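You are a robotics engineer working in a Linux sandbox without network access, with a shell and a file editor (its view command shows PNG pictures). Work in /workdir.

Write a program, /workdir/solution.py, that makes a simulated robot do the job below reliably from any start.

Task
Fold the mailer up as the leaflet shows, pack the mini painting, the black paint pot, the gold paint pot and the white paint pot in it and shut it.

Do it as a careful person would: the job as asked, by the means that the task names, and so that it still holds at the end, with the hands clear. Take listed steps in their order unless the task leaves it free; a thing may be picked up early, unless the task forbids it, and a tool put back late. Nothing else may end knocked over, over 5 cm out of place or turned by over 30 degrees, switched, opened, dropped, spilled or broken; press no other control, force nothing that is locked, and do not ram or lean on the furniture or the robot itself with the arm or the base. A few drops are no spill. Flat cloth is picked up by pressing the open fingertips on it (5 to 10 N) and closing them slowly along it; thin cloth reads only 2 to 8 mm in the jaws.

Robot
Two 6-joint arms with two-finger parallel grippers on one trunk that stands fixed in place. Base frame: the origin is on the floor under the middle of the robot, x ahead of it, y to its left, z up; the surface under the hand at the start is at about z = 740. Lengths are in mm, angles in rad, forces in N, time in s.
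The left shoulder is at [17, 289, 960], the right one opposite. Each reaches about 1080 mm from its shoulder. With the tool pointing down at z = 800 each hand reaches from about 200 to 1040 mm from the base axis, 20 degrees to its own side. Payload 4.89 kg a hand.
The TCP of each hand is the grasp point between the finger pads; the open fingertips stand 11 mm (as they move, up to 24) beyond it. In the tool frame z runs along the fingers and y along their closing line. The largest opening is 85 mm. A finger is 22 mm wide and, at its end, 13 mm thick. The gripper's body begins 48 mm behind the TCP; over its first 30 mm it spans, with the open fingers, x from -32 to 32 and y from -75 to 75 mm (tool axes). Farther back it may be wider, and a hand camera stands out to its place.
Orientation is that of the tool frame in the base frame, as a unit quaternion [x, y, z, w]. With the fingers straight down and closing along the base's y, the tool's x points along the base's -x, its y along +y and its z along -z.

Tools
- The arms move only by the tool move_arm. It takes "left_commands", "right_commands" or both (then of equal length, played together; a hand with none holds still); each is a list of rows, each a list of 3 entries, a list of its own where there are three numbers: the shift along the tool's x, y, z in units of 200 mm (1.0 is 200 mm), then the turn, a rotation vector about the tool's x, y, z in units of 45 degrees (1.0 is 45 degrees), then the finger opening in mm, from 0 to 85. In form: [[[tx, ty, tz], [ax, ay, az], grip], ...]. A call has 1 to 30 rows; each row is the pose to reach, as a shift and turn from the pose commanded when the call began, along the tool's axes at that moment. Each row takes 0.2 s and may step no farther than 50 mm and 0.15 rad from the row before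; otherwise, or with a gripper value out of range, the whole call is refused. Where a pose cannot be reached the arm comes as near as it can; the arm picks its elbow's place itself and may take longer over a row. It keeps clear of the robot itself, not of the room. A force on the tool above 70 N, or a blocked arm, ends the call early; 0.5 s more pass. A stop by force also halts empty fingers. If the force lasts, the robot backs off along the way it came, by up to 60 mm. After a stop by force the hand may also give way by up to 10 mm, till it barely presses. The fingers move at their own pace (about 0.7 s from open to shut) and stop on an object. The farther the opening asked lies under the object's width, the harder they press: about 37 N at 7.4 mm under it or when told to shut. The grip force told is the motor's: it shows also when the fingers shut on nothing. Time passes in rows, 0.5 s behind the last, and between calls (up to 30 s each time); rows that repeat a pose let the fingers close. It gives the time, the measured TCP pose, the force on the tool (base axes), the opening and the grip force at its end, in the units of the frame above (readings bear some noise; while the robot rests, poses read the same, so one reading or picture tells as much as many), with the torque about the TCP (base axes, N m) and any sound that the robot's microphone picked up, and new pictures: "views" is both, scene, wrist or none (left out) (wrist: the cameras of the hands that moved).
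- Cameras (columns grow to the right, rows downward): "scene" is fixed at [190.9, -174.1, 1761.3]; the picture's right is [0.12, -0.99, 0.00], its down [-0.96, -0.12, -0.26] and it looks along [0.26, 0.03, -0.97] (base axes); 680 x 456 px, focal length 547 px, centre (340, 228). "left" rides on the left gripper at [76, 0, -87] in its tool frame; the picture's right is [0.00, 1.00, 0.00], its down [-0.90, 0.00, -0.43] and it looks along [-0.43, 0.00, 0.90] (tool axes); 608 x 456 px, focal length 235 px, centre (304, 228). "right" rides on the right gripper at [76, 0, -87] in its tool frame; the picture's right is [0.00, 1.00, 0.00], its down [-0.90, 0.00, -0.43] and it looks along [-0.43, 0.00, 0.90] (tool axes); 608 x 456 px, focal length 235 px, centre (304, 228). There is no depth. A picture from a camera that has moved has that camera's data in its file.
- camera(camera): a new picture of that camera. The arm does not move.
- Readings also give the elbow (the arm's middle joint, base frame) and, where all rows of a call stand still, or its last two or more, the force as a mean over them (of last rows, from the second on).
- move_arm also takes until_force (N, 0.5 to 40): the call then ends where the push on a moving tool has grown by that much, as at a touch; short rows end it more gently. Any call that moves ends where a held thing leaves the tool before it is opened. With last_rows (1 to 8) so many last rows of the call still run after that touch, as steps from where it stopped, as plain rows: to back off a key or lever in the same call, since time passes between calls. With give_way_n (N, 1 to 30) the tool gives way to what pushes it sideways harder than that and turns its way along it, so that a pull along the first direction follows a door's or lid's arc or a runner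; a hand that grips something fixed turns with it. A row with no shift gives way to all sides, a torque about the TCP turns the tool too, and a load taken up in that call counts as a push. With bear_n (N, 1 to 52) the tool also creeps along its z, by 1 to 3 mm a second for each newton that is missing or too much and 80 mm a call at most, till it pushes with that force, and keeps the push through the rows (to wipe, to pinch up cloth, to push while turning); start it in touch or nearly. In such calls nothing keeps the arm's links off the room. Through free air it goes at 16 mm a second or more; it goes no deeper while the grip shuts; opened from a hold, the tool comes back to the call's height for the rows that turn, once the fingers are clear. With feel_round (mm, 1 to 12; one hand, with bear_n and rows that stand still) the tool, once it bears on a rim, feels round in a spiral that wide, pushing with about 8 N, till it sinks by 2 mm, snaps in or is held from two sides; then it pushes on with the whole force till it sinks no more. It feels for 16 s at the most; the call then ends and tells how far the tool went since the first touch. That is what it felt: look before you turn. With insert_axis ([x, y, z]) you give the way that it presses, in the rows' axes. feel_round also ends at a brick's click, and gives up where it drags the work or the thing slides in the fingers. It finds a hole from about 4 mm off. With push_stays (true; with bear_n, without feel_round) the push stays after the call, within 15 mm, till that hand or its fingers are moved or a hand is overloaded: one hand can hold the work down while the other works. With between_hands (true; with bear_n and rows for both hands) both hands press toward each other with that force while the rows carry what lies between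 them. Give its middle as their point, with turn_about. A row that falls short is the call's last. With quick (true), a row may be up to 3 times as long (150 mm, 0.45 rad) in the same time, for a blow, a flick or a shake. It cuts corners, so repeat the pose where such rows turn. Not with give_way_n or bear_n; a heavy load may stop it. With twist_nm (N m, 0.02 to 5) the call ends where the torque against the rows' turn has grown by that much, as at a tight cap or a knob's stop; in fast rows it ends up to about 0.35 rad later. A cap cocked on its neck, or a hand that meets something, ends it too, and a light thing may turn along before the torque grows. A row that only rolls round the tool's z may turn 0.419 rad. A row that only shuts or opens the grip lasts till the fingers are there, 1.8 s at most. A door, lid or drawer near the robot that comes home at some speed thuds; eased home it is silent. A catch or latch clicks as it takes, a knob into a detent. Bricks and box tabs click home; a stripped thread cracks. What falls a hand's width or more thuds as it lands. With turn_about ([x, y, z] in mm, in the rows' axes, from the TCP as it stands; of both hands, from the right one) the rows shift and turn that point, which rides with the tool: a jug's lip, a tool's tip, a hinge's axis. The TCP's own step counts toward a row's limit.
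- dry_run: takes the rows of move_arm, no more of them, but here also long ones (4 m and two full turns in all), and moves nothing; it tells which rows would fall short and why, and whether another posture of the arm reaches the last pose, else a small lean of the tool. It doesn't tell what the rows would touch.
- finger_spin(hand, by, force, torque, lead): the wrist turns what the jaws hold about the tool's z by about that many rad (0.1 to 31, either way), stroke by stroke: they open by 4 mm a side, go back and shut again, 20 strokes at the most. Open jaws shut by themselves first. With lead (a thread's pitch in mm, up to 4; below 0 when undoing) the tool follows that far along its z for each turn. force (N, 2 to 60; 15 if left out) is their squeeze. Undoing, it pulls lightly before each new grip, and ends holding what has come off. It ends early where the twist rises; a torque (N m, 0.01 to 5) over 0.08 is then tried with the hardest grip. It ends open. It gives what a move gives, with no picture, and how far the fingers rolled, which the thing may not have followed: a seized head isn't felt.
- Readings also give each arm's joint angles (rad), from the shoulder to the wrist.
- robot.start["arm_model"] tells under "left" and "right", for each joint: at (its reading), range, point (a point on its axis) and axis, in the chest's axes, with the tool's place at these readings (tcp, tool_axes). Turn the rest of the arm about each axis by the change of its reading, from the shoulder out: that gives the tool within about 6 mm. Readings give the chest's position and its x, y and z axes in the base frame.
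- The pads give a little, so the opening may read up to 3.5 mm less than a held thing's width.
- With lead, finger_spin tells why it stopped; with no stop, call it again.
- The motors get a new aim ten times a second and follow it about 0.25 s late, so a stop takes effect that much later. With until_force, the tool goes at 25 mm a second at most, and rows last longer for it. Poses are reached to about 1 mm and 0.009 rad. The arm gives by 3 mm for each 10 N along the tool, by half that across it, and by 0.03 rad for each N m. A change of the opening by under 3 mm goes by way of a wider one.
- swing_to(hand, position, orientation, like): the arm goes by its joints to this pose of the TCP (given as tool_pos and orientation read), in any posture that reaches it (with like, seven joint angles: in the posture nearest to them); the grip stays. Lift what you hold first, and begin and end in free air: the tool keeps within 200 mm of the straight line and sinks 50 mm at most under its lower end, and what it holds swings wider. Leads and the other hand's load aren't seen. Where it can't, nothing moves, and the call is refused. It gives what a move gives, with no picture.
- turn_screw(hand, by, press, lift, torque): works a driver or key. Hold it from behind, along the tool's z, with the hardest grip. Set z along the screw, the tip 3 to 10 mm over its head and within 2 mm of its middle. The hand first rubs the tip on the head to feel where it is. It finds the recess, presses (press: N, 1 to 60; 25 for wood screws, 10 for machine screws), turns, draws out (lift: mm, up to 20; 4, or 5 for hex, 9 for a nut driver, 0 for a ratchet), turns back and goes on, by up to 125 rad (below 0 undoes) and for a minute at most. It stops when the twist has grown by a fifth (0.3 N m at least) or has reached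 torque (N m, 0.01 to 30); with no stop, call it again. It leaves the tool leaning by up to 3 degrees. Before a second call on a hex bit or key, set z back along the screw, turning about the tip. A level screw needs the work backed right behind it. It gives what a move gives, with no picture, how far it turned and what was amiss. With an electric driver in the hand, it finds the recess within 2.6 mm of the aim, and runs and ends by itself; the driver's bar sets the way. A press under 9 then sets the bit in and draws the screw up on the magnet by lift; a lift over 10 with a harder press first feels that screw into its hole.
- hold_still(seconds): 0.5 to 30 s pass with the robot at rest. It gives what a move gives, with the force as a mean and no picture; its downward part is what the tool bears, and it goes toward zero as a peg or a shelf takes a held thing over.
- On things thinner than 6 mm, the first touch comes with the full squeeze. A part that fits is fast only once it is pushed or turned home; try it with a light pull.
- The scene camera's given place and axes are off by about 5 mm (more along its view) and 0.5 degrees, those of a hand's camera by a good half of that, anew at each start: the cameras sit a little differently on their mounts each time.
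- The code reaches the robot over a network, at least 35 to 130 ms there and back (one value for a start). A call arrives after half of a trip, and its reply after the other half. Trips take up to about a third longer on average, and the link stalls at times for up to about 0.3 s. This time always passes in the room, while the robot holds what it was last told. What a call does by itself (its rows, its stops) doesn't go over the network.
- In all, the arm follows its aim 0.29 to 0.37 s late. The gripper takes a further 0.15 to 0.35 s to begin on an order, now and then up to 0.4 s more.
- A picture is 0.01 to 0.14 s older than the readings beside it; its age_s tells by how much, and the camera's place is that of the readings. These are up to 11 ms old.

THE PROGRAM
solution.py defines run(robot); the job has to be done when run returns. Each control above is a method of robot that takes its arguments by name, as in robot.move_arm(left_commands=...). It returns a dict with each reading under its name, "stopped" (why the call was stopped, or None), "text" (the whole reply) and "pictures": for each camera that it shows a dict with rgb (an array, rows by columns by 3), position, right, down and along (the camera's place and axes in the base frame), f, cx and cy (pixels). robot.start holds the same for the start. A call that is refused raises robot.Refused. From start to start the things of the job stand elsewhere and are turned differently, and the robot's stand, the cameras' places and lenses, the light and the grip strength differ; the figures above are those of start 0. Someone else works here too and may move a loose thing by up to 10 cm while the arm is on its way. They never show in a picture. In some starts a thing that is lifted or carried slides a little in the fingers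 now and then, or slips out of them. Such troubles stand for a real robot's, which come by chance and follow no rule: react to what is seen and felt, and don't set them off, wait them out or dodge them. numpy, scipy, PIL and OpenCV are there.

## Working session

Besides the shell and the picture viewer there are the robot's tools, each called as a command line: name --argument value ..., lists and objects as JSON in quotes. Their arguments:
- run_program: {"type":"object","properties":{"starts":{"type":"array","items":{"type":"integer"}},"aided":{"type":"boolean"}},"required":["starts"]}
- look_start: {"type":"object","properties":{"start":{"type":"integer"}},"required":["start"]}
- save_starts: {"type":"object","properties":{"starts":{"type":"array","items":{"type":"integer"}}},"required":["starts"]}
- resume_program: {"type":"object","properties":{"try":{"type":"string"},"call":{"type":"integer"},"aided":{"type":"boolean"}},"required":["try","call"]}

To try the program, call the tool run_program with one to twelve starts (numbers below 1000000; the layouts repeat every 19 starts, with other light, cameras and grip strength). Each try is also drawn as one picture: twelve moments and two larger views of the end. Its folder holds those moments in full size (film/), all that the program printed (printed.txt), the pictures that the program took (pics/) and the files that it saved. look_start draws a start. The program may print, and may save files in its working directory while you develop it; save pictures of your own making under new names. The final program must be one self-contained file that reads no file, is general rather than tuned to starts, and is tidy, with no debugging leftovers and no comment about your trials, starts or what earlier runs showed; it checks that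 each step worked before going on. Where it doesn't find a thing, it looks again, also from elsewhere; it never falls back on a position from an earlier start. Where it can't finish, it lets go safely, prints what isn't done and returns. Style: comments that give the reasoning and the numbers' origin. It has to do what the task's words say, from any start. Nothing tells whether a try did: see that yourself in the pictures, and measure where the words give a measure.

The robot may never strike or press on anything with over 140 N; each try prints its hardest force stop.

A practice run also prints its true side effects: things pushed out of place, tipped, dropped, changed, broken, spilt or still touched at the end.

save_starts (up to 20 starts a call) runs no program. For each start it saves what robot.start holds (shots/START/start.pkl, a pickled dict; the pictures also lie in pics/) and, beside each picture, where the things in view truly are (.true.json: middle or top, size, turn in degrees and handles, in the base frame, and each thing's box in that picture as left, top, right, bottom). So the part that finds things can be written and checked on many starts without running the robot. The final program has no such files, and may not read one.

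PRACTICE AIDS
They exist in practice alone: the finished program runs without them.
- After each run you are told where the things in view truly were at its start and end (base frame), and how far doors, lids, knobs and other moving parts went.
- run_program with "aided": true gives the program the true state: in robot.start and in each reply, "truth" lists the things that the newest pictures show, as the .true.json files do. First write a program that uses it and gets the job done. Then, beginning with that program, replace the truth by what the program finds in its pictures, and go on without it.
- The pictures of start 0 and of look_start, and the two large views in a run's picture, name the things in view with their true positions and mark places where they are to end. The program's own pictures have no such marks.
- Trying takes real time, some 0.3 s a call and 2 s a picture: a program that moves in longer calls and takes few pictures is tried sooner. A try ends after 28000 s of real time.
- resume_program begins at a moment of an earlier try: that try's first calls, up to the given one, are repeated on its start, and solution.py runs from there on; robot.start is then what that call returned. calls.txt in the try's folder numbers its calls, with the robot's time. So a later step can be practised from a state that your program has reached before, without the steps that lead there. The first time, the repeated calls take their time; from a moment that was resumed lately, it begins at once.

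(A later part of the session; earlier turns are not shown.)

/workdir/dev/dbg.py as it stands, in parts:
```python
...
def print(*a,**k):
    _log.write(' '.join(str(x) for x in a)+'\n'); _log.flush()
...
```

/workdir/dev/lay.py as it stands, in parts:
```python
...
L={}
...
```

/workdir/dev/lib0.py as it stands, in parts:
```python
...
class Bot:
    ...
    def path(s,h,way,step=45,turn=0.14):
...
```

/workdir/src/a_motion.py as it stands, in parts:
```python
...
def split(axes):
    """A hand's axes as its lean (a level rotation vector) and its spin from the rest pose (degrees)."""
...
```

```bash
cd /workdir && cat src/e_pack.py src/f_shut.py dev/dbg.py dev/m1.py dev/m5.py dev/util.py dev/lay.py
```

```text
TOP = 58.0
BOARD = 6.0


class Packing(Job):
    def seat_tabs(self):
        arms = self.arms
        on = {HAND_OF[side]: self.box.pose([side * 86, -5, TOP], aim(-90, 8), spot=(PAD_HALF_WIDTH, 0.0)) for side in (1, -1)}
        self.bring(90, **{hand: pose.raised(12) for hand, pose in on.items()})
        arms.move({hand: [pose.raised(-8)] for hand, pose in on.items()}, step=6, rest=5)
        refresh(self)
        for hand in on:
            note(self, "seated", hand)
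        arms.move({hand: [pose.raised(30)] for hand, pose in on.items()})

    def nudge(self, start, end, y):
        arms = self.arms
        at = lambda x, z: self.box.pose([x, y, z], aim(-90, 20))
        arms.go("right", at(start, 42), rest=2)
        arms.go("right", at(start, 12), at(end, 12), step=10, rest=1)
        note(self, "nudged", "right")
        arms.go("right", at(end - 5 * np.sign(end - start), 14), at(end - 5 * np.sign(end - start), 45))

    def pack(self, name, width, height, depth, lean, x, y, drop=0.5):
        arms = self.arms
        refresh(self)
        thing = arms.robot.T[name]
        camera = 180 + wrap(thing["yaw"] + 90, 180) if width > 45 else 180
        spot = Frame([*thing["centre"][:2], self.table + BOARD], 0)
        grasp = spot.pose([0, 0, height - depth], aim(camera, lean), width + 24, gap=width)
        self.bring(100, right=grasp.raised(35))
        arms.go("right", grasp, step=15, rest=1)
        arms.grip("right", 0)
        note(self, "picked", "right")
        down = self.box.pose([x, y, CARD + drop + height - depth], aim(-90, lean), 0, gap=width)
        above = down.shifted(self.box.axes @ [0, min(0, -y), 72])
        arms.go("right", arms.sent["right"].raised(70), above, carrying=True)
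        note(self, "above", "right")
        arms.go("right", down.raised(30), down, step=12, rest=1, carrying=True)
        note(self, "down", "right")
        arms.grip("right", width + 5)
        arms.go("right", down.raised(30).gripping(width + 5), step=15)
        return above.gripping(width + 5)

    def pack_all(self):
        arms = self.arms
        def tell():
            refresh(self); T = arms.robot.T; X = true_frame(arms.robot) if "mailer" in T else self.box
            print("   box", X.origin, X.yaw, [(n[:4], X.local(T[n]["centre"]), T[n]["tilt"]) for n in T if "paint" in n])
        above = self.pack("mini painting", 50, 17, 10, 15, -22, 5)
        self.nudge(22, -49 + 25 + 11, 5)
        arms.go("right", above); tell()
        above = self.pack("black paint pot", 40, 24, 13, 22, 28, 26)
        self.nudge(-11, 55 - 20 - 14, 26)
        arms.go("right", above); tell()
        arms.go("right", self.pack("gold paint pot", 40, 24, 11, 22, 1, 26, 8)); tell()
        arms.go("right", self.pack("white paint pot", 40, 24, 13, 10, 28, -14)); tell()
LID_LEN = FLAP_Y - LID_Y
SINK = 3.5
HINGE_Z = MID + LID_Y - WALL_Y


class Shutting(Packing):
    def hold_front(self, side):
        arms, hand = self.arms, HAND_OF[side]
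        grasp = self.box.pose([-side * 10, -WALL_Y, 24], aim(mirror(side, 0), 15), 30, gap=CARD)
        above = grasp.shifted(-48 * grasp.axes[:, 2])
        arms.go(hand, above.shifted(self.box.axes @ [side * 190, -45, 20]), above.shifted(self.box.axes @ [0, -25, 5]), above, rest=1)
        arms.go(hand, grasp, step=20, rest=1)
        arms.grip(hand, 0)
        note(self, "front held", hand)

    def leave_front(self, side):
        hand = HAND_OF[side]
        self.arms.grip(hand, 24)
        above = self.arms.sent[hand].shifted(-48 * self.arms.sent[hand].axes[:, 2])
        self.arms.go(hand, above, above.shifted(self.box.axes @ [0, -25, 5]), above.shifted(self.box.axes @ [side * 190, -45, 20]), step=30)

    def fold_wing(self, side, most=150):
        arms, hand, axes = self.arms, HAND_OF[side], aim(mirror(side, 0), 50)

        def at(x, y, gap=46.0):
            """The front finger's inner edge at x, y from the wing's crease."""
            return self.box.pose([side * (WING_X + x), WALL_Y + y, 112], axes, gap, spot=(0.0, side * gap / 2))
        arms.go(hand, at(110, -40), at(110, 40), at(36, 40), rest=1)
        arms.go(hand, at(36, 18), at(38, 5), at(38, -8), step=10, rest=1)
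        note(self, "wing a", hand)
        arms.go(hand, at(34, -20), at(22, -27), at(10, -29), step=10, rest=1)
        note(self, "wing b", hand)
        arms.go(hand, at(-3, -33), at(-13, -31), step=8, rest=1)
        note(self, "wing c", hand)
        arms.go(hand, at(-22, -24, 34), at(-28, -17, 22), step=6, rest=3)
        arms.wait(5)
        refresh(self); note(self, "wing held", hand)
        arms.go(hand, at(-15, -31), at(0, -36), at(110, -40), step=25)
        refresh(self)
        note(self, "wing free", hand)

    def shut(self):
        arms = self.arms
        touch = self.box.pose([SIDE_X + MID, -12, TOP + MID], aim(0, 25), 50, spot=(-3.0, 0.0))
        hinge = np.array([-10.0, WALL_Y, HINGE_Z])
        way = lambda deg: np.array([0.0, -sin(deg), cos(deg)])

        def on_lid(angle, s, lean, gap):
            """The rear finger's edge on the lid's outside, s from the flap's crease."""
            point = hinge + (LID_LEN - s) * way(angle) + (MID - SINK) * way(angle - 90)
            return self.box.pose(point, aim(180, lean, -90), gap, spot=(0.0, gap / 2))

        def astride(angle, flap, s, gap=56.0):
            """The front finger's edge on the flap, s from its crease, and the rear finger's on the lid."""
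            along, under = s * cos(flap) + MID * sin(flap), s * sin(flap) - MID * cos(flap) + MID - SINK
            slant = np.degrees(np.arcsin(under / gap))
            return on_lid(angle, gap * cos(slant) - along, angle + slant - 90, gap)
        arms.go("right", touch.shifted(self.box.axes @ [60, 0, 20]), touch.raised(15), rest=1)
        self.press("right", touch, 25, (-4, 0))
        arms.go("left", *arms.over("left", on_lid(-8, 17, -20, 85).shifted(self.box.axes @ [0, 6, 0]), self.table + 205), rest=1)
        note(self, "behind lid", "left")
        arms.go("left", *[on_lid(a, 17, -20 - a / 10, 85) for a in range(-4, 53, 7)], step=12, rest=1)
        arms.go("left", on_lid(52, 18, -24, 56), step=6, rest=2)
        note(self, "narrowed", "left")
        for flap in (40, 55, 70, 85, 100, 110, 118):
            arms.go("left", astride(52, flap, 38), step=6, rest=1)
            note(self, "flap %d" % flap, "left")
        for angle, flap, s in ((58, 116, 36), (64, 113, 32), (70, 109, 26)):
            arms.go("left", astride(angle, flap, s), step=5, rest=1)
            note(self, "lid %d" % angle, "left")
        refresh(self)
        arms.go("left", on_lid(72, 57, 3, 66), on_lid(74, 57, -5, 85), step=6, rest=2)
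        note(self, "opened", "left")
        arms.go("left", on_lid(82, 57, -8, 85), on_lid(90, 57, -10, 85), step=4, rest=2)
        refresh(self); note(self, "lid 90", "left")
        arms.go("left", on_lid(70, 57, -10, 85).raised(10), on_lid(70, 40, 0, 0).raised(10), rest=2)
        refresh(self); note(self, "lifted", "left")
        arms.go("left", on_lid(80, 25, 0, 0))
        arms.go("left", arms.sent["left"].raised(-25), step=3, until_force=12)
        arms.wait(10)
        refresh(self); note(self, "lid home", "left")
        arms.go("left", arms.sent["left"].raised(15), step=3)
        refresh(self); note(self, "off 15", "left")
        arms.go("left", arms.sent["left"].raised(90))
        arms.go("right", touch.raised(40))
        refresh(self); note(self, "off", "left")
        arms.wait(20)
        refresh(self); note(self, "later", "left")
# ---- development helpers
import os, json, time
np.set_printoptions(precision=1, suppress=True, linewidth=200)
_log=open('log.txt','w')
def print(*a,**k):
    _log.write(' '.join(str(x) for x in a)+'\n'); _log.flush()
SHORT={'front wall':'F','back wall':'B','lid':'Lid','tuck flap':'T','left front ear':'lfe','right front ear':'rfe','left back ear':'lbe','right back ear':'rbe','left outer wall':'lo','left wall top':'lt','left inner wall':'li','right outer wall':'ro','right wall top':'rt','right inner wall':'ri','left lid wing':'lw','right lid wing':'rw'}
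START=int(os.getcwd().split('start')[-1]) if 'start' in os.getcwd() else -1
class Spy:
    def __init__(s,r):
        s.r=r; s.start=r.start; s.Refused=r.Refused; s.n=0; s.T={t['name']:t for t in r.start.get('truth',[])}; s.clock=r.start['clock']
    def __getattr__(s,k):
        f=getattr(s.r,k)
        def g(*a,**kw):
            rep=f(*a,**kw); s.n+=1; s.clock=rep.get('clock',s.clock)
            if 'truth' in rep: s.T={t['name']:t for t in rep['truth']}
            if rep.get('stopped') and 'as was asked' not in rep['stopped']: print('   STOP',s.n,rep['stopped'][:120])
            for l in rep.get('text','').splitlines():
                if 'sound' in l or 'heard' in l or 'click' in l: print('   SOUND',s.n,l)
            return rep
        return g
def true_frame(spy):
    T=spy.T; m=T['mailer']; yaws=[m['yaw']]
    for k,d in (('front wall',180),('back wall',0),('left outer wall',90),('right outer wall',-90),('lid',0),('tuck flap',0)):
        if 'mailer '+k in T:
            a=T['mailer '+k]['axis']; yaws.append(m['yaw']+wrap(np.degrees(np.arctan2(a[1],a[0]))-d-m['yaw'])); break
    return Frame([m['centre'][0],m['centre'][1],740.],np.mean(yaws))
def ang(spy,keys=None):
    T=spy.T; m=T.get('mailer',{})
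    return ' '.join(f"{v}={T['mailer '+k]['now']:.0f}" for k,v in SHORT.items() if 'mailer '+k in T and (v in keys.split() if keys else abs(T['mailer '+k]['now'])>2))+f" @{np.array(m.get('centre',[0])).astype(int)}{m.get('yaw')} t{m.get('tilt')}"
KEYS=[None]
def note(job,tag,hand=None,keys=None):
    keys=keys or KEYS[0]
    spy=job.arms.robot; s=f"{spy.clock:.0f}s #{spy.n} {tag}: {ang(spy,keys)}"
    if hand:
        p=job.arms.measured(hand); X=job.box
        s+=f" | {hand[0]} tip{X.local(p.tip)} err{X.axes.T@(p.at-job.arms.sent[hand].at)} F{X.axes.T@job.arms.force(hand)} g{job.arms.gap(hand)}"
    print(s)
def snap(job,name,cam):
    p=job.arms.robot.camera(camera=cam)['pictures'][cam]; cv2.imwrite(name+'.png',p['rgb'][...,::-1])

def refresh(job):
    """all cameras, so that the truth lists as many parts as can be seen"""
    spy=job.arms.robot; T={}
    for c in ('left','right','scene'):
        spy.camera(camera=c); T.update(spy.T)
    spy.T=T
def run(robot):
    spy=Spy(robot); job=Job(spy); arms=job.arms
    job.locate()
    try:
        KEYS[0]='F lfe rfe'
        job.raise_front(); job.locate(); note(job,'front')
        arms.go('right',Pose([450,-150,920],aim(-90),0))
        job.shift_box(Frame([500,320,740],job.box.yaw),Frame([500,320,740],0),Frame([550,280,740],0)); job.let_go('left')
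        arms.go('left',job.box.pose([0,280,120],aim(90)))
        job.locate(); note(job,'A')
        KEYS[0]='F B Lid T lbe rbe'
        job.raise_back(); job.locate(); note(job,'back')
        arms.go('right',Pose([450,-100,920],aim(-90),0))
        arms.go('left',job.box.pose([-200,120,150],aim(150)),job.box.pose([-200,-60,150],aim(180)))
        job.shift_box(Frame([500,320,740],0),Frame([500,310,740],-90),lean=15)
        job.locate(); note(job,'B')
        KEYS[0]='F B rfe rbe rw'
        job.tuck_ear(1,1); job.tuck_ear(1,-1); refresh(job); note(job,'ears')
        job.take_front(1); job.let_go('left')
        KEYS[0]='F B lfe lbe lw'
        job.tuck_ear(-1,1); job.tuck_ear(-1,-1); job.square_back(-1); refresh(job); note(job,'ears',keys='F B lfe lbe rfe rbe lw rw')
        KEYS[0]='F B lfe lbe lo lt li'
        job.roll_side(-1,205)
        job.let_go('right')
        KEYS[0]='F B rfe rbe ro rt ri'
        job.roll_side(1,92)
        job.let_go('right'); job.let_go('left')
        arms.move({'left':[job.box.pose([-220,-40,150],aim(-90,0),70)],'right':[job.box.pose([220,-40,150],aim(-90,0),70)]},rest=2); refresh(job)
        note(job,'end',keys=' '.join(SHORT.values()))
    except Trouble as e: print('TROUBLE',e)
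def run(robot):
    spy=Spy(robot); job=Shutting(spy); arms=job.arms
    job.locate()
    try:
        KEYS[0]='F B Lid T lo lt li ro rt ri'
        job.seat_tabs(); job.locate()
        arms.move({'right':[job.box.pose([200,-40,110],aim(0,25),0)],'left':[job.box.pose([-200,-40,110],aim(180,25),0)]})
        KEYS[0]='F B Lid T lw rw'
        job.hold_front(-1); job.fold_wing(1); job.leave_front(-1)
        job.locate()
        job.hold_front(1); job.fold_wing(-1); job.leave_front(1)
        arms.move({'right':[job.box.pose([200,-40,130],aim(0,25),0)],'left':[job.box.pose([-200,-40,110],aim(180,25),0)]},rest=2); job.locate()
        note(job,'WINGS DONE')
        job.shut()
        arms.move({'left':[job.box.pose([-250,-40,150],aim(180,0),85)],'right':[job.box.pose([250,-40,150],aim(0,0),85)]},rest=2); refresh(job); note(job,'after')
    except Trouble as e: print('TROUBLE',e)
    except robot.Refused as e: print('REFUSED',e)
import numpy as np, cv2, json
from PIL import Image
def load(path):
    c=json.load(open(path[:-4]+'.json')); c['rgb']=np.array(Image.open(path).convert('RGB')); return c
def proj(c,P):
    d=np.asarray(P,float)-c['position']; z=d@c['along']
    return np.stack([c['cx']+c['f']*(d@c['right'])/z, c['cy']+c['f']*(d@c['down'])/z],-1)
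def rect(c,cen,yaw,box,z,s):
    xs=np.arange(box[0],box[1],1/s); ys=np.arange(box[3],box[2],-1/s)
    X,Y=np.meshgrid(xs,ys); a=np.radians(yaw)
    P=np.stack([cen[0]+X*np.cos(a)-Y*np.sin(a),cen[1]+X*np.sin(a)+Y*np.cos(a),0*X+z],-1)
    uv=proj(c,P).astype(np.float32)-0.5
    return cv2.remap(c['rgb'],uv[...,0],uv[...,1],cv2.INTER_CUBIC)
def grid(im,box,s,d=20):
    im=im.copy()
    for x in range(int(np.ceil(box[0]/d))*d,box[1],d):
        u=int((x-box[0])*s); cv2.line(im,(u,0),(u,6),(255,0,0),1); cv2.putText(im,str(x),(u-10,18),0,0.35,(255,0,0),1)
        for y in range(int(np.ceil(box[2]/d))*d,box[3],d): cv2.circle(im,(u,int((box[3]-y)*s)),1,(255,0,0),-1)
    for y in range(int(np.ceil(box[2]/d))*d,box[3],d):
        v=int((box[3]-y)*s); cv2.putText(im,str(y),(2,v+4),0,0.35,(255,0,0),1)
    return im
import json,glob,numpy as np
L={}
for s in range(19):
    T={}
    for f in glob.glob(f'/workdir/shots/{s}/pics/*.true.json'):
        d=json.load(open(f)); d=d if isinstance(d,list) else d.get('things',d.get('truth'))
        for t in d: T[t['name']]=t
    L[s]=T
def corners(t):
    c=t.get('centre'); a=np.radians(t['yaw']); sx,sy=t['size'][:2]
    R=np.array([[np.cos(a),-np.sin(a)],[np.sin(a),np.cos(a)]])
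    return np.array([c[:2]+R@np.array([i*sx/2,j*sy/2]) for i,j in((1,1),(1,-1),(-1,-1),(-1,1))])
if __name__=='__main__':
  for s,T in L.items():
    m=T.get('mailer'); o=f"{s:2d} m {m['centre'][:2] if m else None} {m['yaw'] if m else None}"
    for k in ('small goods board','mailer leaflet'):
        if k in T:
            C=corners(T[k]); i=np.argsort(-C[:,1])[:2]; o+=f" | {k[-7:]} {C[i].round().astype(int).tolist()}"
        else: o+=' | -'
    print(o)
```

View /workdir/start0/pics/000_scene.png

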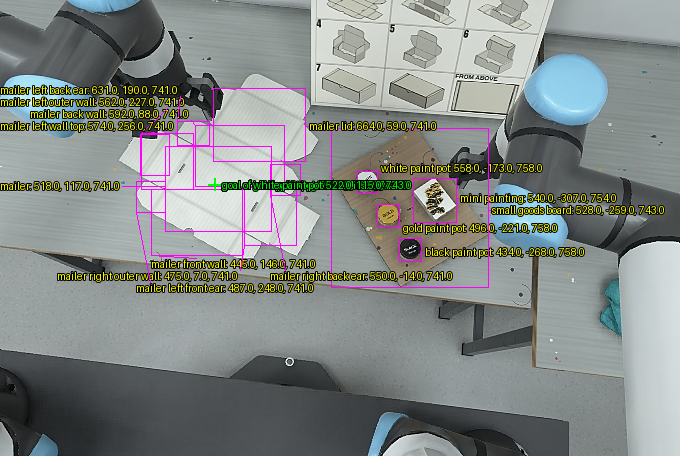

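```bash
cd /workdir && python3 dev/lay.py && ls runs && cat runs/032_start32/log.txt | cut -c1-200 | head -120
```

```text
 0 m [518.0, 117.0] -112.0 | s board [[572, -101], [364, -257]] | -
 1 m [579.0, 161.0] -60.0 | - | leaflet [[801, -64], [609, -84]]
 2 m [474.0, 134.0] -70.0 | s board [[678, -97], [427, -164]] | -
 3 m [463.0, 204.0] -80.0 | - | -
 4 m [423.0, 306.0] -108.0 | s board [[458, -53], [651, -104]] | leaflet [[699, 163], [892, 157]]
 5 m [538.0, 280.0] -94.0 | s board [[640, -40], [484, -166]] | -
 6 m [423.0, 220.0] -60.0 | - | leaflet [[827, 142], [635, 122]]
 7 m [456.0, 247.0] -58.0 | s board [[486, -35], [658, -138]] | leaflet [[691, 116], [884, 110]]
 8 m [447.0, 303.0] -114.0 | s board [[426, 57], [676, -15]] | leaflet [[892, 105], [698, 105]]
 9 m [458.0, 198.0] -91.0 | s board [[513, -23], [374, -167]] | leaflet [[916, 115], [723, 102]]
10 m [461.0, 171.0] -112.0 | s board [[445, -83], [704, -110]] | leaflet [[916, 19], [724, 9]]
11 m [813.0, 201.0] -30.0 | s board [[787, -1], [965, -92]] | -
12 m [484.0, 292.0] -100.0 | - | -
13 m [538.0, 237.0] -95.0 | - | -
14 m [460.0, 235.0] -98.0 | s board [[573, -32], [330, -125]] | leaflet [[863, 118], [670, 112]]
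15 m [552.0, 179.0] 6.0 | s board [[672, -4], [414, -36]] | leaflet [[938, 77], [744, 77]]
16 m [602.0, 218.0] -67.0 | s board [[708, -131], [448, -149]] | -
17 m [470.0, 204.0] -58.0 | - | -
18 m [437.0, 237.0] -59.0 | s board [[428, -51], [668, -153]] | leaflet [[689, 38], [882, 34]]
002_start13
003_start13
004_start13
005_start13
006_start13
007_start13
008_start13
009_start15
010_start15
011_start15
012_start15
013_start15
014_start15
015_start13
016_start13
016_start15
016_start2
017_start13
017_start8
018_start13
018_start32
018_start51
019_start13
019_start8
020_start13
021_start13
022_start13
023_start13
024_start13
025_start13
026_start13
027_start13
028_start13
029_start13
030_start13
031_start13
031_start32
031_start51
032_start13
032_start32
032_start51
033_start32
034_start32
035_start32
036_start32
037_start32
038_start32
039_start32
6s #3 press: F=0 lfe=0 rfe=-0 @[538 237 741]-95.0 t0 | l tip[-20.8  25.9   7.8] err[-0.3 -0.1 10.7] F[ 2.6 -6.8 30.3] g0.0
8s #4 press: F=0 lfe=0 rfe=-0 @[538 237 741]-95.0 t0 | l tip[-20.8  25.8   7.8] err[-1.1  4.1 14.1] F[ 2.5  0.7 37.8] g0.0
9s #5 press: F=0 lfe=0 rfe=-0 @[538 237 741]-95.0 t0 | l tip[-20.9  25.8   7.9] err[-2.   6.1 15. ] F[ 1.   6.6 40. ] g0.0
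11s #6 down: F=0 lfe=0 rfe=-0 @[538 237 741]-95.0 t0 | r tip[  28.7 -126.1   -0.2] err[ 0.8 -0.2  1.2] F[ 0.3 -0.2  2.1] g0.0
13s #7 edge 0.0: F=-0 lfe=0 rfe=-0 @[538 237 741]-95.0 t0 | r tip[  28.4 -117.    -0.2] err[ 0.4 -7.2  1.2] F[  0.2 -17.6   5.8] g0.0
15s #8 lifted: F=41 lfe=0 rfe=-0 @[539 236 741]-95.0 t0 | r tip[  29.5 -103.4   35.8] err[ 1.3 -6.3  2.4] F[  5.5 -15.5   8. ] g0.0
17s #9 let go: F=16 lfe=0 rfe=-0 @[539 236 741]-95.0 t0 | r tip[  28.6 -120.8    3.5] err[0.6 0.1 0.5] F[-0.2 -0.1 -0.2] g0.0
22s #10 over: F=141 lfe=-13 rfe=-13 @[539 236 741]-94.0 t0 | r tip[ 27.5 -28.9  28.9] err[-0.4 -3.5  7.8] F[  1.9 -12.6  15.1] g0.0
31s #11 held: F=141 lfe=-14 rfe=-14 @[539 236 741]-94.0 t0 | r tip[ 27.5 -28.6  28.6] err[-0.5 -3.2  7.5] F[  2.1 -12.2  14.7] g0.0
34s #12 released: F=84 lfe=-0 rfe=-0 @[539 236 741]-94.0 t0 | r tip[ 29.  -88.   90.4] err[ 1.  -0.7  0.4] F[-0.7 -0.4 -0.1] g0.0
35s #14 front: F=84 lfe=-0 rfe=-0 @[536 237 742]-94.0 t0
44s #18 front held: F=83 lfe=-0 rfe=-0 @[536 237 742]-94.0 t0 | l tip[-55.7 -53.5  23.1] err[-0.7  0.7 -0.1] F[ 0.1 -0.1 -0.1] g2.9
49s #19 shifted: F=83 lfe=-0 rfe=-0 @[550 280 742]0.0 t0 | l tip[-55.4 -53.9  23.2] err[-0.4  0.  -0.1] F[-0.1 -0.3  0.2] g2.9
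55s #23 A:  @[550 280 742]0.0 t0
61s #25 press: F=83 B=0 Lid=0 T=0 lbe=0 rbe=0 @[550 280 742]0.0 t0 | r tip[  0.5 144.5   8.2] err[ 0.5  0.2 10.5] F[-2.7 -2.9 15.2] g85.5
63s #26 press: F=83 B=0 Lid=0 T=0 lbe=0 rbe=0 @[550 280 742]0.0 t0 | r tip[  0.6 144.5   8. ] err[ 1.5 -1.2 19.3] F[-4.5 -8.1 30.9] g85.5
64s #27 press: F=83 B=0 Lid=0 T=0 lbe=0 rbe=0 @[550 280 742]0.0 t0 | r tip[  0.3 144.5   7.9] err[ 2.7 -0.8 22.8] F[-1.4 -6.5 35.5] g85.5
66s #28 down: F=83 B=0 Lid=0 T=0 lbe=0 rbe=0 @[550 280 742]0.0 t0 | l tip[ -0.5 272.5  -0.3] err[-0.5 -0.6  1.1] F[-0.3  0.9  2.4] g0.0
68s #29 edge 0.0: F=83 B=0 Lid=0 T=1 lbe=0 rbe=0 @[550 280 742]0.0 t0 | l tip[ -0.5 265.6   0.5] err[-0.5  8.4  1.9] F[-1.1 23.8  0.4] g0.0
69s #30 edge 3.1: F=83 B=0 Lid=0 T=0 lbe=0 rbe=0 @[550 280 742]0.0 t0 | l tip[ -0.5 265.6   0.3] err[-0.5  5.5  1.7] F[-0.3 18.7  0.8] g0.0
72s #31 lifted: F=83 B=0 Lid=0 T=41 lbe=0 rbe=0 @[550 280 742]0.0 t0 | l tip[ -0.5 254.   32.2] err[-0.6  4.6  3.9] F[-1.3 14.   6.9] g0.0
74s #32 let go: F=83 B=0 Lid=0 T=17 lbe=0 rbe=0 @[550 280 742]0.0 t0 | l tip[ -0.1 271.1   3.6] err[-0.1 -0.1  0.6] F[-0.1 -0.1 -0.3] g0.0
78s #33 flap up: F=83 B=0 Lid=0 T=98 lbe=0 rbe=0 @[550 280 742]0.0 t0 | l tip[  0.  213.4  36.3] err[0.  1.  0.2] F[1.8 4.  0.5] g0.0
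80s #34 flap free: F=83 B=0 Lid=0 T=48 lbe=0 rbe=0 @[550 280 742]0.0 t0 | l tip[-55.1 262.4  15.4] err[-0.2  0.7  0.3] F[-0.4  0.7  0.1] g0.0
87s #36 press: F=83 B=-0 Lid=0 T=48 lbe=0 @[550 280 742]0.0 t0 | r tip[-132.2  -14.8    6. ] err[0.4 0.2 8.1] F[-1.9 -4.5 16.8] g0.2
88s #37 press: F=83 B=-0 Lid=0 T=48 lbe=0 @[550 280 742]0.0 t0 | r tip[-132.2  -14.8    5.9] err[ 0.9  1.6 14.4] F[-1.7 -5.3 27.4] g0.2
90s #38 press: F=83 B=-0 Lid=0 T=48 lbe=0 @[550 280 742]0.0 t0 | r tip[-132.3  -14.9    6. ] err[ 1.4  3.2 15.7] F[ 0.4  0.1 29.6] g0.2
92s #39 on flap: F=83 B=0 Lid=3 T=72 lbe=0 @[550 280 742]0.0 t0 | l tip[-53.8 220.6  15.4] err[ 1.1  1.8 -0.1] F[-0.2  4.7  0.5] g0.0
94s #40 lid 30: F=83 B=22 Lid=15 T=68 lbe=0 @[550 279 742]0.0 t0 | l tip[-54.4 190.   91.3] err[ 0.5  0.8 -0.3] F[-0.2  3.8  1.2] g0.0
96s #41 lid 60: F=83 B=52 Lid=15 T=66 lbe=0 @[550 279 742]0.0 t0 | l tip[-54.9 126.7 143.3] err[0.  1.  0.6] F[0.8 2.6 2.8] g0.0
99s #42 lid let go: F=83 B=21 Lid=3 T=49 lbe=0 @[550 279 742]0.0 t0 | l tip[-55.  225.   18.7] err[ 0.1 -0.3 -0.3] F[-0.3  0.3 -0.2] g0.0
102s #43 under: F=83 B=69 Lid=10 T=48 lbe=0 @[550 279 742]0.0 t0 | l tip[-55.5  97.5 125.8] err[-0.5  0.5  0.3] F[ 0.   1.2 -0.3] g0.0
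106s #44 over: F=83 B=144 Lid=3 T=48 lbe=-14 @[550 278 741]-1.0 t0 | l tip[-54.4  26.8  25.1] err[0.6 3.7 5.8] F[-1.  14.5 18.7] g0.0
114s #45 held: F=83 B=148 Lid=3 T=48 lbe=-28 @[550 278 741]-1.0 t0 | l tip[-54.   24.7  22.6] err[1.  1.7 3.3] F[-0.2  6.9 11. ] g0.0
117s #46 released: F=83 B=88 Lid=3 T=48 lbe=-12 @[550 278 742]-1.0 t0 | l tip[-55.  162.2  75.9] err[ 0.   0.5 -0.4] F[-0.3  0.3 -0.5] g0.0
119s #48 back: B=88 Lid=3 T=48 lbe=-12 @[548 277 742]-1.0 t0
132s #53 front held: F=83 B=87 Lid=3 T=48 lbe=-12 @[548 278 742]-1.0 t0 | l tip[-55.3 -53.3  23.1] err[-0.2  0.8 -0.1] F[ 0.2 -0.   0.1] g2.9
136s #54 shifted: F=83 B=84 Lid=3 lbe=-12 @[500 310 742]-90.0 t0 | l tip[-54.8 -54.1  23.3] err[0.2 0.  0. ] F[-0.1 -0.2  0.4] g2.9
136s #55 B: F=83 B=84 Lid=3 lbe=-12 @[500 310 742]-90.0 t0
143s #57 ear 30: F=83 rfe=-0 rbe=36 rw=0 @[500 309 742]-90.0 t0 | r tip[127.8  39.5  13.6] err[0.5 0.5 0.6] F[ 1.1  1.3 -0.2] g0.2
154s #59 ear held: F=83 B=80 rfe=-0 rbe=165 rw=0 @[501 310 742]-90.0 t0 | r tip[55.3 32.9 12.6] err[ 0.2  0.2 -0.4] F[ 0.4 -0.6 -0.1] g0.2
156s #60 ear free: F=83 rfe=-0 rbe=97 rw=0 @[500 310 742]-90.0 t0 | r tip[111.7  18.7  13.1] err[0.1 0.3 0.2] F[0.7 0.1 0.1] g0.2
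161s #62 ear 30: F=83 rfe=30 rbe=97 @[502 310 742]-89.0 t0 | r tip[125.6 -46.4  25. ] err[ 0.9 -0.2  0. ] F[ 0.1 -2.8  0.3] g0.2
170s #64 ear held: F=83 B=80 rfe=168 rbe=97 rw=0 @[500 310 742]-90.0 t0 | r tip[ 55.1 -31.9  25.4] err[0.1 0.1 0.4] F[ 0.2  0.3 -0.2] g0.2
172s #65 ear free: F=83 rfe=99 rbe=97 rw=0 @[501 310 742]-90.0 t0 | r tip[111.3 -18.3  25.1] err[ 0.1 -0.1  0.1] F[ 0.8 -0.   0.1] g0.2
172s #68 ears: F=83 rfe=99 rbe=97 rw=0 @[500 310 742]-90.0 t0
180s #71 front held: F=83 B=80 rfe=99 rbe=97 @[500 310 742]-90.0 t0 | r tip[ 56.2 -53.8  22.5] err[ 1.1  0.3 -0.7] F[ 0.   0.3 -0.2] g2.8
188s #75 ear 30: F=83 lfe=-0 lbe=35 lw=0 @[499 310 742]-90.0 t0 | l tip[-127.5   38.9   12.7] err[-0.1 -0.2 -0.2] F[-0.5  1.4 -0.6] g0.3
199s #77 ear held: F=83 B=81 lfe=-0 lbe=165 lw=0 @[500 309 742]-90.0 t0 | l tip[-54.8  32.3  13.1] err[ 0.2 -0.4  0. ] F[-0.1 -0.5 -0.1] g0.3
201s #78 ear free: F=83 lfe=-0 lbe=97 lw=0 @[500 310 742]-90.0 t0 | l tip[-112.1   19.    13.5] err[-0.6  0.5  0.5] F[0.3 0.3 0.4] g0.3
206s #80 ear 30: F=83 B=81 lfe=31 lbe=97 @[501 309 742]-91.0 t0 | l tip[-124.7  -46.7   25. ] err[-0.  -0.4  0. ] F[ 0.3 -1.3  0.8] g0.3
216s #82 ear held: F=83 B=81 lfe=166 lbe=97 lw=0 @[500 310 742]-90.0 t0 | l tip[-54.9 -31.3  25.4] err[0.1 0.7 0.4] F[-0.5  0.3  0.2] g0.3
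218s #83 ear free: F=83 lfe=98 lbe=97 lw=0 @[500 310 742]-90.0 t0 | l tip[-111.2  -18.2   25.4] err[0.  0.1 0.4] F[ 0.7 -0.7  0.5] g0.3
225s #85 squared: F=84 B=93 lbe=97 lw=6 @[499 310 742]-90.0 t1 | l tip[-108.5   57.9  110.6] err[-0.4  0.6  0.6] F[-0.5  0.6  1.2] g0.3
226s #89 ears: F=83 B=88 lfe=98 rfe=99 rbe=97 lw=1 rw=0 @[500 310 742]-90.0 t0
230s #91 tilted: F=78 B=87 lo=0 lt=1 li=-0 @[500 310 757]-90.0 t7 | r tip[ 58.  -53.9  37.1] err[0.1 0.1 0.1] F[-0.8  0.3  0. ] g2.5
233s #93 lowered: F=82 B=87 lfe=98 lo=12 lt=6 li=6 @[501 310 743]-90.0 t1 | r tip[ 55.7 -53.6  24.1] err[0.8 0.5 0.8] F[0.3 0.6 0. ] g2.9
236s #94 side up: F=82 lfe=98 lbe=97 lo=84 lt=7 li=6 @[500 310 742]-90.0 t1 | l tip[-103.8  -19.6  100. ] err[-0.9  0.3  0.6] F[-0.6  0.  -0.2] g0.3
249s #103 pushed down: F=88 B=86 lfe=95 lbe=94 lo=90 lt=97 li=42 @[500 310 742]-90.0 t0 | l tip[-73.   -3.1  19.5] err[-0.5 -0.1  0.5] F[ 0.1 -0.3  2. ] g43.1
251s #104 pinch 32: F=88 B=86 lfe=93 lo=90 lt=98 li=53 @[500 310 742]-90.0 t0 | l tip[-76.4  -2.7  16.6] err[0.6 0.3 0.5] F[ 1.4 -0.3  1.9] g32.5
253s #105 pinch 21: F=88 B=86 lfe=89 lo=89 lt=93 li=69 @[500 312 743]-90.0 t1 | l tip[-82.4  -3.   16.1] err[0.  0.1 0. ] F[ 4.  -0.2  1.5] g23.4
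254s #106 pinch 14: F=89 B=86 lfe=89 lo=89 lt=75 li=96 @[500 311 741]-90.0 t0 | l tip[-85.3  -3.   15.1] err[0.5 0.1 1. ] F[ 4.1 -0.7  3.3] g16.3
256s #107 pinch 9: F=89 B=86 lfe=90 lo=90 lt=70 li=108 @[501 311 741]-90.0 t0 | l tip[-87.9  -2.4  13.7] err[0.6 0.5 1.6] F[ 2.6 -1.5  5.5] g10.7
257s #111 pinched: F=89 B=86 lfe=90 lbe=90 lo=90 lt=71 li=109 @[501 310 742]-90.0 t0 | l tip[-88.   -2.4  13.6] err[-0.8  0.6  1.5] F[ 0.6 -1.1  6. ] g9.3
264s #115 tilted: F=89 B=86 rt=1 ri=1 @[501 311 753]-90.0 t7 | l tip[-89.3  -2.3  14.1] err[-0.5  0.6  1.5] F[-0.3 -0.1  2.7] g9.3
266s #117 lowered: F=89 ro=12 rt=7 ri=6 @[501 310 742]-90.0 t1 | l tip[-87.6  -2.3  13.7] err[-0.4  0.6  1.6] F[-2.3  1.3  5.2] g9.3
270s #118 side up: ro=84 rt=7 ri=6 @[500 310 742]-90.0 t0 | r tip[103.1 -20.2 100.1] err[ 0.3 -0.2  0.6] F[ 0.6 -0.  -0.3] g0.0
282s #126 pushed down: F=89 rfe=95 rbe=94 ro=90 rt=98 ri=42 @[500 310 741]-90.0 t0 | r tip[72.9 -3.7 19.5] err[ 0.4 -0.7  0.6] F[-0.9 -0.3  1.3] g42.4
283s #127 pinch 32: F=89 rfe=92 ro=90 rt=98 ri=53 @[500 310 741]-90.0 t0 | r tip[76.9 -3.7 16. ] err[-0.  -0.6  0. ] F[-2.8 -1.1  0.6] g32.2
285s #128 pinch 21: F=89 rfe=89 ro=89 rt=95 ri=66 @[500 309 742]-90.0 t0 | r tip[81.6 -3.2 16.2] err[-0.8 -0.1  0.1] F[-4.1 -0.2 -0.7] g23.6
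287s #129 pinch 14: rfe=89 ro=89 rt=79 ri=89 @[500 309 741]-90.0 t0 | r tip[85.  -3.1 16.5] err[-0.8 -0.   2.4] F[-1.1 -0.6  4.2] g17.9
   STOP 130 stopped in row 2 (right hand): the held thing left the tool; the commanded pose is now the measured one
   SOUND 131 heard: click
290s #131 pinch 9: rfe=90 ro=90 rt=80 ri=100 @[500 310 742]-90.0 t0 | r tip[88.  -2.5 12.6] err[-0.4  0.5  0.6] F[ 0.2 -0.4  1.4] g9.5
292s #135 pinched: rfe=90 rbe=90 ro=90 rt=81 ri=100 @[500 310 742]-90.0 t0 | r tip[87.5 -3.  12.3] err[ 0.3 -0.   0.3] F[2.3 0.3 0.5] g9.1
300s #143 end: rfe=89 lbe=90 rbe=90 lo=90 lt=74 li=105 ro=90 rt=81 ri=98 lw=1 rw=0 @[500 310 741]-90.0 t0
```

```bash
cd /workdir && mkdir -p old && cp -r src old/src1 && cp dev/dbg.py old/ && cat dev/chk.py && python3 - <<'E'
import sys; sys.path.insert(0,'dev')
from lay import *
for s,T in L.items():
    print(s,[(n.split()[0],T[n]['centre'][:2],T[n]['yaw']) for n in T if 'paint' in n and 'goal' not in n])
print(L[0]['mailer left front ear']); print(L[0]['mailer'])
E
```

```text
"""offline clearance check: exec after src/*.py"""
import glob, sys
from scipy.spatial import ConvexHull
for f in sorted(glob.glob('/workdir/src/*.py')): exec(open(f).read())
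np.set_printoptions(precision=1, suppress=True, linewidth=200)
def prism(xr,poly): return ConvexHull([(x,y,z) for x in xr for y,z in poly]).equations
_h={}
def hand_parts(g):
    g=round(g)
    if g not in _h:
        r=tip_reach(g); h=g/2; P={}
        for s,n in ((1,'+'),(-1,'-')):
            P['fin'+n]=prism((-11,11),[(s*y,z) for y,z in [(h,r),(h+8,r),(h+31,r-45),(h+31,r-57),(h,r-50)]])
            P['link'+n]=prism((-19.5,19.5),[(s*y,z) for y,z in [(h+2,r-38),(h+20,r-40),(h+31,r-50),(62+13*g/85,-62),(45,-85),(10,-85),(10,-60)]])
        P['palm']=prism((-32,32),[(-20,-48),(20,-48),(20,-70),(-20,-70)])
        P['base']=prism((-37.5,37.5),[(-42,-64),(42,-64),(42,-290),(-42,-290)])
        P['block']=prism((-55,-31),[(-20,-82),(20,-82),(20,-124),(-20,-124)])
        P['cam']=prism((37,100),[(-16,-82),(16,-82),(16,-120),(-16,-120)])
        _h[g]=P
    return _h[g]
def fill(poly,d=3.0):
    poly=np.array(poly,float); pts=[]
    for a,b in zip(poly,np.roll(poly,-1,0)):
        n=int(np.linalg.norm(b-a)/1.5)+1; pts+=[a+(b-a)*k/n for k in range(n)]
    lo,hi=poly.min(0),poly.max(0)
    pts+=[(x,y) for x in np.arange(lo[0],hi[0],d) for y in np.arange(lo[1],hi[1],d) if cv2.pointPolygonTest(poly.astype(np.float32),(float(x),float(y)),False)>0]
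    return np.c_[np.array(pts),np.full(len(pts),1.4)]
def R_(x0,x1,y0,y1): return [(x0,y0),(x1,y0),(x1,y1),(x0,y1)]
PAN={'floor':(None,None,None,R_(-90.6,90.6,-51.4,51.4)),
 'F':('floor',(0,-51.4),(-1,0),R_(-87,87,-107,-51.4)),'B':('floor',(0,51.4),(1,0),R_(-87,87,51.4,106.5)),
 'Lid':('B',(0,106.5),(1,0),R_(-79.5,79.5,106.5,206)),'T':('Lid',(0,206),(1,0),[(-76,206),(76,206),(74,240),(60,254),(-60,254),(-74,240)])}
for s,n in ((1,'r'),(-1,'l')):
    M=lambda p:[(s*x,y) for x,y in p]; ax=(0,-s)
    PAN[n+'fe']=('F',(s*87.2,0),ax,M(R_(87.2,134.6,-105,-54)));PAN[n+'be']=('B',(s*87.2,0),ax,M(R_(87.2,134.6,54,105)))
    PAN[n+'o']=('floor',(s*90.6,0),ax,M(R_(90.6,145.8,-51,51)));PAN[n+'t']=(n+'o',(s*145.8,0),ax,M(R_(145.8,152.6,-50,50)));PAN[n+'i']=(n+'t',(s*152.6,0),ax,M(R_(152.6,205.2,-49,49)))
    PAN[n+'w']=('Lid',(s*79.5,0),ax,M([(79.5,107),(90,109),(100,114),(110,127),(119,148),(122,182),(79.5,196)]))
PTS={k:fill(v[3]) for k,v in PAN.items()}
def cloud(k,A):
    p=PTS[k]
    while PAN[k][0]:
        par,h,ax,_=PAN[k]; c=np.array([*h,1.4]); p=c+(p-c)@turn([*ax,0],A.get(k,0)).T; k=par
    return p
def dist(pose,pts):
    q=(pts-pose.at)@pose.axes; out={}
    for n,E in hand_parts(pose.grip).items():
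        d=(q@E[:,:3].T+E[:,3]).max(1); i=d.argmin(); out[n]=(d[i]-1.4,pts[i])
    return out
class Fake(Arms):
    def __init__(s,box,A,sent):
        s.box=box; s.A=A; s.sent=sent; s.heard=''; s.active=[]; s.peak={}; s.extra={}; s.quiet=set(); s.limit=4; s.reply={}; s.tag=''; s.robot=None
    def gap(s,h): return s.sent[h].grip
    def measured(s,h): return s.sent[h]
    def force(s,h): return np.zeros(3)
    def wait(s,t): pass
    def loc(s,p): return Pose(s.box().local(p.at),s.box().axes.T@p.axes,max(p.grip,0))
    def move(s,ways,step=45,rest=0,**o):
        plans=s._plan(ways,step,0); worst={}; n=len(next(iter(plans.values())))
        for i in range(n):
            m=max(2,int(max(np.linalg.norm(plans[h][i].at-s.sent[h].at) for h in plans)/4))
            for k in range(1,m+1):
                now=dict(s.sent)
                for h in plans:
                    a,b=s.sent[h],plans[h][i]; now[h]=Pose(a.at+(b.at-a.at)*k/m,blend(a.axes,b.axes,k/m),a.grip+(b.grip-a.grip)*k/m)
                now={h:s.loc(p) for h,p in now.items()}
                clear=lambda pn:min(d[0] for h in now for d in dist(now[h],cloud(pn,s.A)).values())
                for pn in s.active:
                    a0=s.A.get(pn,0); rest_=max(0,0.585*(s.peak.get(pn,0)-13)+7) if s.peak.get(pn,0)>13 else a0
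                    while clear(pn)<0 and s.A.get(pn,0)<a0+20: s.A[pn]=s.A.get(pn,0)+1
                    while s.A.get(pn,0)>rest_ and clear(pn)>0.8: s.A[pn]-=1
                    s.peak[pn]=max(s.peak.get(pn,0),s.A.get(pn,0))
                C={pn:cloud(pn,s.A) for pn in PAN if pn not in s.quiet}; C.update(s.extra)
                for h in plans:
                    for pn,pts in C.items():
                        if np.linalg.norm(pts-now[h].at,axis=1).min()>200: continue
                        for part,(d,p) in dist(now[h],pts).items():
                            if d<s.limit and d<worst.get((h[0],pn,part),(9e9,))[0]: worst[h[0],pn,part]=(d,p,i)
            for h in plans: s.sent[h]=plans[h][i]
        f=sys._getframe(1)
        while f.f_code.co_name in ('go','bring','grip'): f=f.f_back
        act=' '.join(f"{k}={s.A.get(k,0):.0f}" for k in s.active)
        if worst or act: print(f"{f.f_code.co_name}:{f.f_lineno} {act} ",'; '.join(f"{h}.{part}~{pn} {d:.0f} r{i} {p.round().astype(int)}" for (h,pn,part),(d,p,i) in worst.items()))
def note(*a,**k): pass
def refresh(*a): pass
def fake(cls,A,left,right):
    job=cls.__new__(cls); job.table=740.; job.box=Frame([500,310,740],-90)
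    job.arms=Fake(lambda:job.box,A,{'left':job.box.pose(*left),'right':job.box.pose(*right)})
    job.press=lambda hand,touch,*a,**k: job.arms.go(hand,touch); job.locate=lambda *a,**k:None
    return job
TRAY=dict(F=90,B=88,Lid=4,T=49,**{s+k:90 for s in 'lr' for k in ('fe','be','o','t','i')})
0 [('mini', [540.0, -307.0], -49.0), ('black', [434.0, -268.0], -61.0), ('gold', [496.0, -221.0], -52.0), ('white', [558.0, -173.0], -43.0)]
1 [('mini', [497.0, -165.0], -7.0), ('black', [392.0, -206.0], -19.0), ('gold', [407.0, -129.0], -10.0), ('white', [422.0, -53.0], -1.0)]
2 [('mini', [570.0, -275.0], -71.0), ('black', [488.0, -198.0], -83.0), ('gold', [564.0, -179.0], -74.0), ('white', [639.0, -159.0], -65.0)]
3 [('mini', [501.0, -254.0], -53.0), ('black', [398.0, -208.0], -65.0), ('gold', [464.0, -165.0], -56.0), ('white', [529.0, -122.0], -47.0)]
4 [('mini', [483.0, -173.0], 169.0), ('black', [590.0, -139.0], 157.0), ('gold', [570.0, -215.0], 166.0), ('white', [550.0, -290.0], 175.0)]
5 [('mini', [596.0, -216.0], -137.0), ('black', [633.0, -110.0], -149.0), ('gold', [682.0, -171.0], -140.0), ('white', [731.0, -232.0], -131.0)]
6 [('mini', [389.0, -158.0], -162.0), ('black', [468.0, -77.0], -174.0), ('gold', [486.0, -153.0], -165.0), ('white', [504.0, -229.0], -156.0)]
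7 [('mini', [533.0, -238.0], -27.0), ('black', [421.0, -241.0], -39.0), ('gold', [461.0, -174.0], -30.0), ('white', [501.0, -107.0], -21.0)]
8 [('mini', [492.0, -113.0], -102.0), ('black', [460.0, -5.0], -114.0), ('gold', [535.0, -26.0], -105.0), ('white', [610.0, -47.0], -96.0)]
9 [('mini', [491.0, -204.0], -130.0), ('black', [514.0, -94.0], -142.0), ('gold', [570.0, -148.0], -133.0), ('white', [626.0, -202.0], -124.0)]
10 [('mini', [588.0, -153.0], 88.0), ('black', [638.0, -254.0], 76.0), ('gold', [561.0, -246.0], 85.0), ('white', [483.0, -238.0], 94.0)]
11 [('mini', [787.0, -124.0], 157.0), ('black', [899.0, -114.0], 145.0), ('gold', [863.0, -184.0], 154.0), ('white', [827.0, -253.0], 163.0)]
12 [('mini', [442.0, -122.0], 160.0), ('black', [554.0, -106.0], 148.0), ('gold', [522.0, -177.0], 157.0), ('white', [489.0, -248.0], 166.0)]
13 [('mini', [524.0, -117.0], 170.0), ('black', [631.0, -82.0], 158.0), ('gold', [612.0, -157.0], 167.0), ('white', [593.0, -233.0], 176.0)]
14 [('mini', [484.0, -221.0], -65.0), ('black', [394.0, -153.0], -77.0), ('gold', [467.0, -126.0], -68.0), ('white', [540.0, -98.0], -59.0)]
15 [('mini', [541.0, -166.0], -79.0), ('black', [470.0, -79.0], -91.0), ('gold', [547.0, -69.0], -82.0), ('white', [625.0, -60.0], -73.0)]
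16 [('mini', [602.0, -194.0], 98.0), ('black', [668.0, -284.0], 86.0), ('gold', [590.0, -290.0], 95.0), ('white', [512.0, -295.0], 104.0)]
17 [('mini', [577.0, -155.0], -5.0), ('black', [474.0, -200.0], -17.0), ('gold', [486.0, -123.0], -8.0), ('white', [498.0, -46.0], 1.0)]
18 [('mini', [474.0, -228.0], -109.0), ('black', [455.0, -117.0], -121.0), ('gold', [527.0, -147.0], -112.0), ('white', [599.0, -177.0], -103.0)]
{'name': 'mailer left front ear', 'centre': [487.0, 248.0, 741.0], 'handles': [[497.0, 262.0, 741.0]], 'moves': 'turns', 'axis': [0.93, -0.37, 0.0], 'pivot': [477.0, 227.0, 741.0], 'now': -0.0, 'shut_open': [90.0, 0.0], 'box': [372, 103, 413, 151]}
{'name': 'mailer', 'centre': [518.0, 117.0, 741.0], 'size': [181.0, 103.0, 3.0], 'yaw': -112.0, 'tilt': 0, 'foot_top_z': [740.0, 743.0], 'box': [231, 87, 372, 205]}
```

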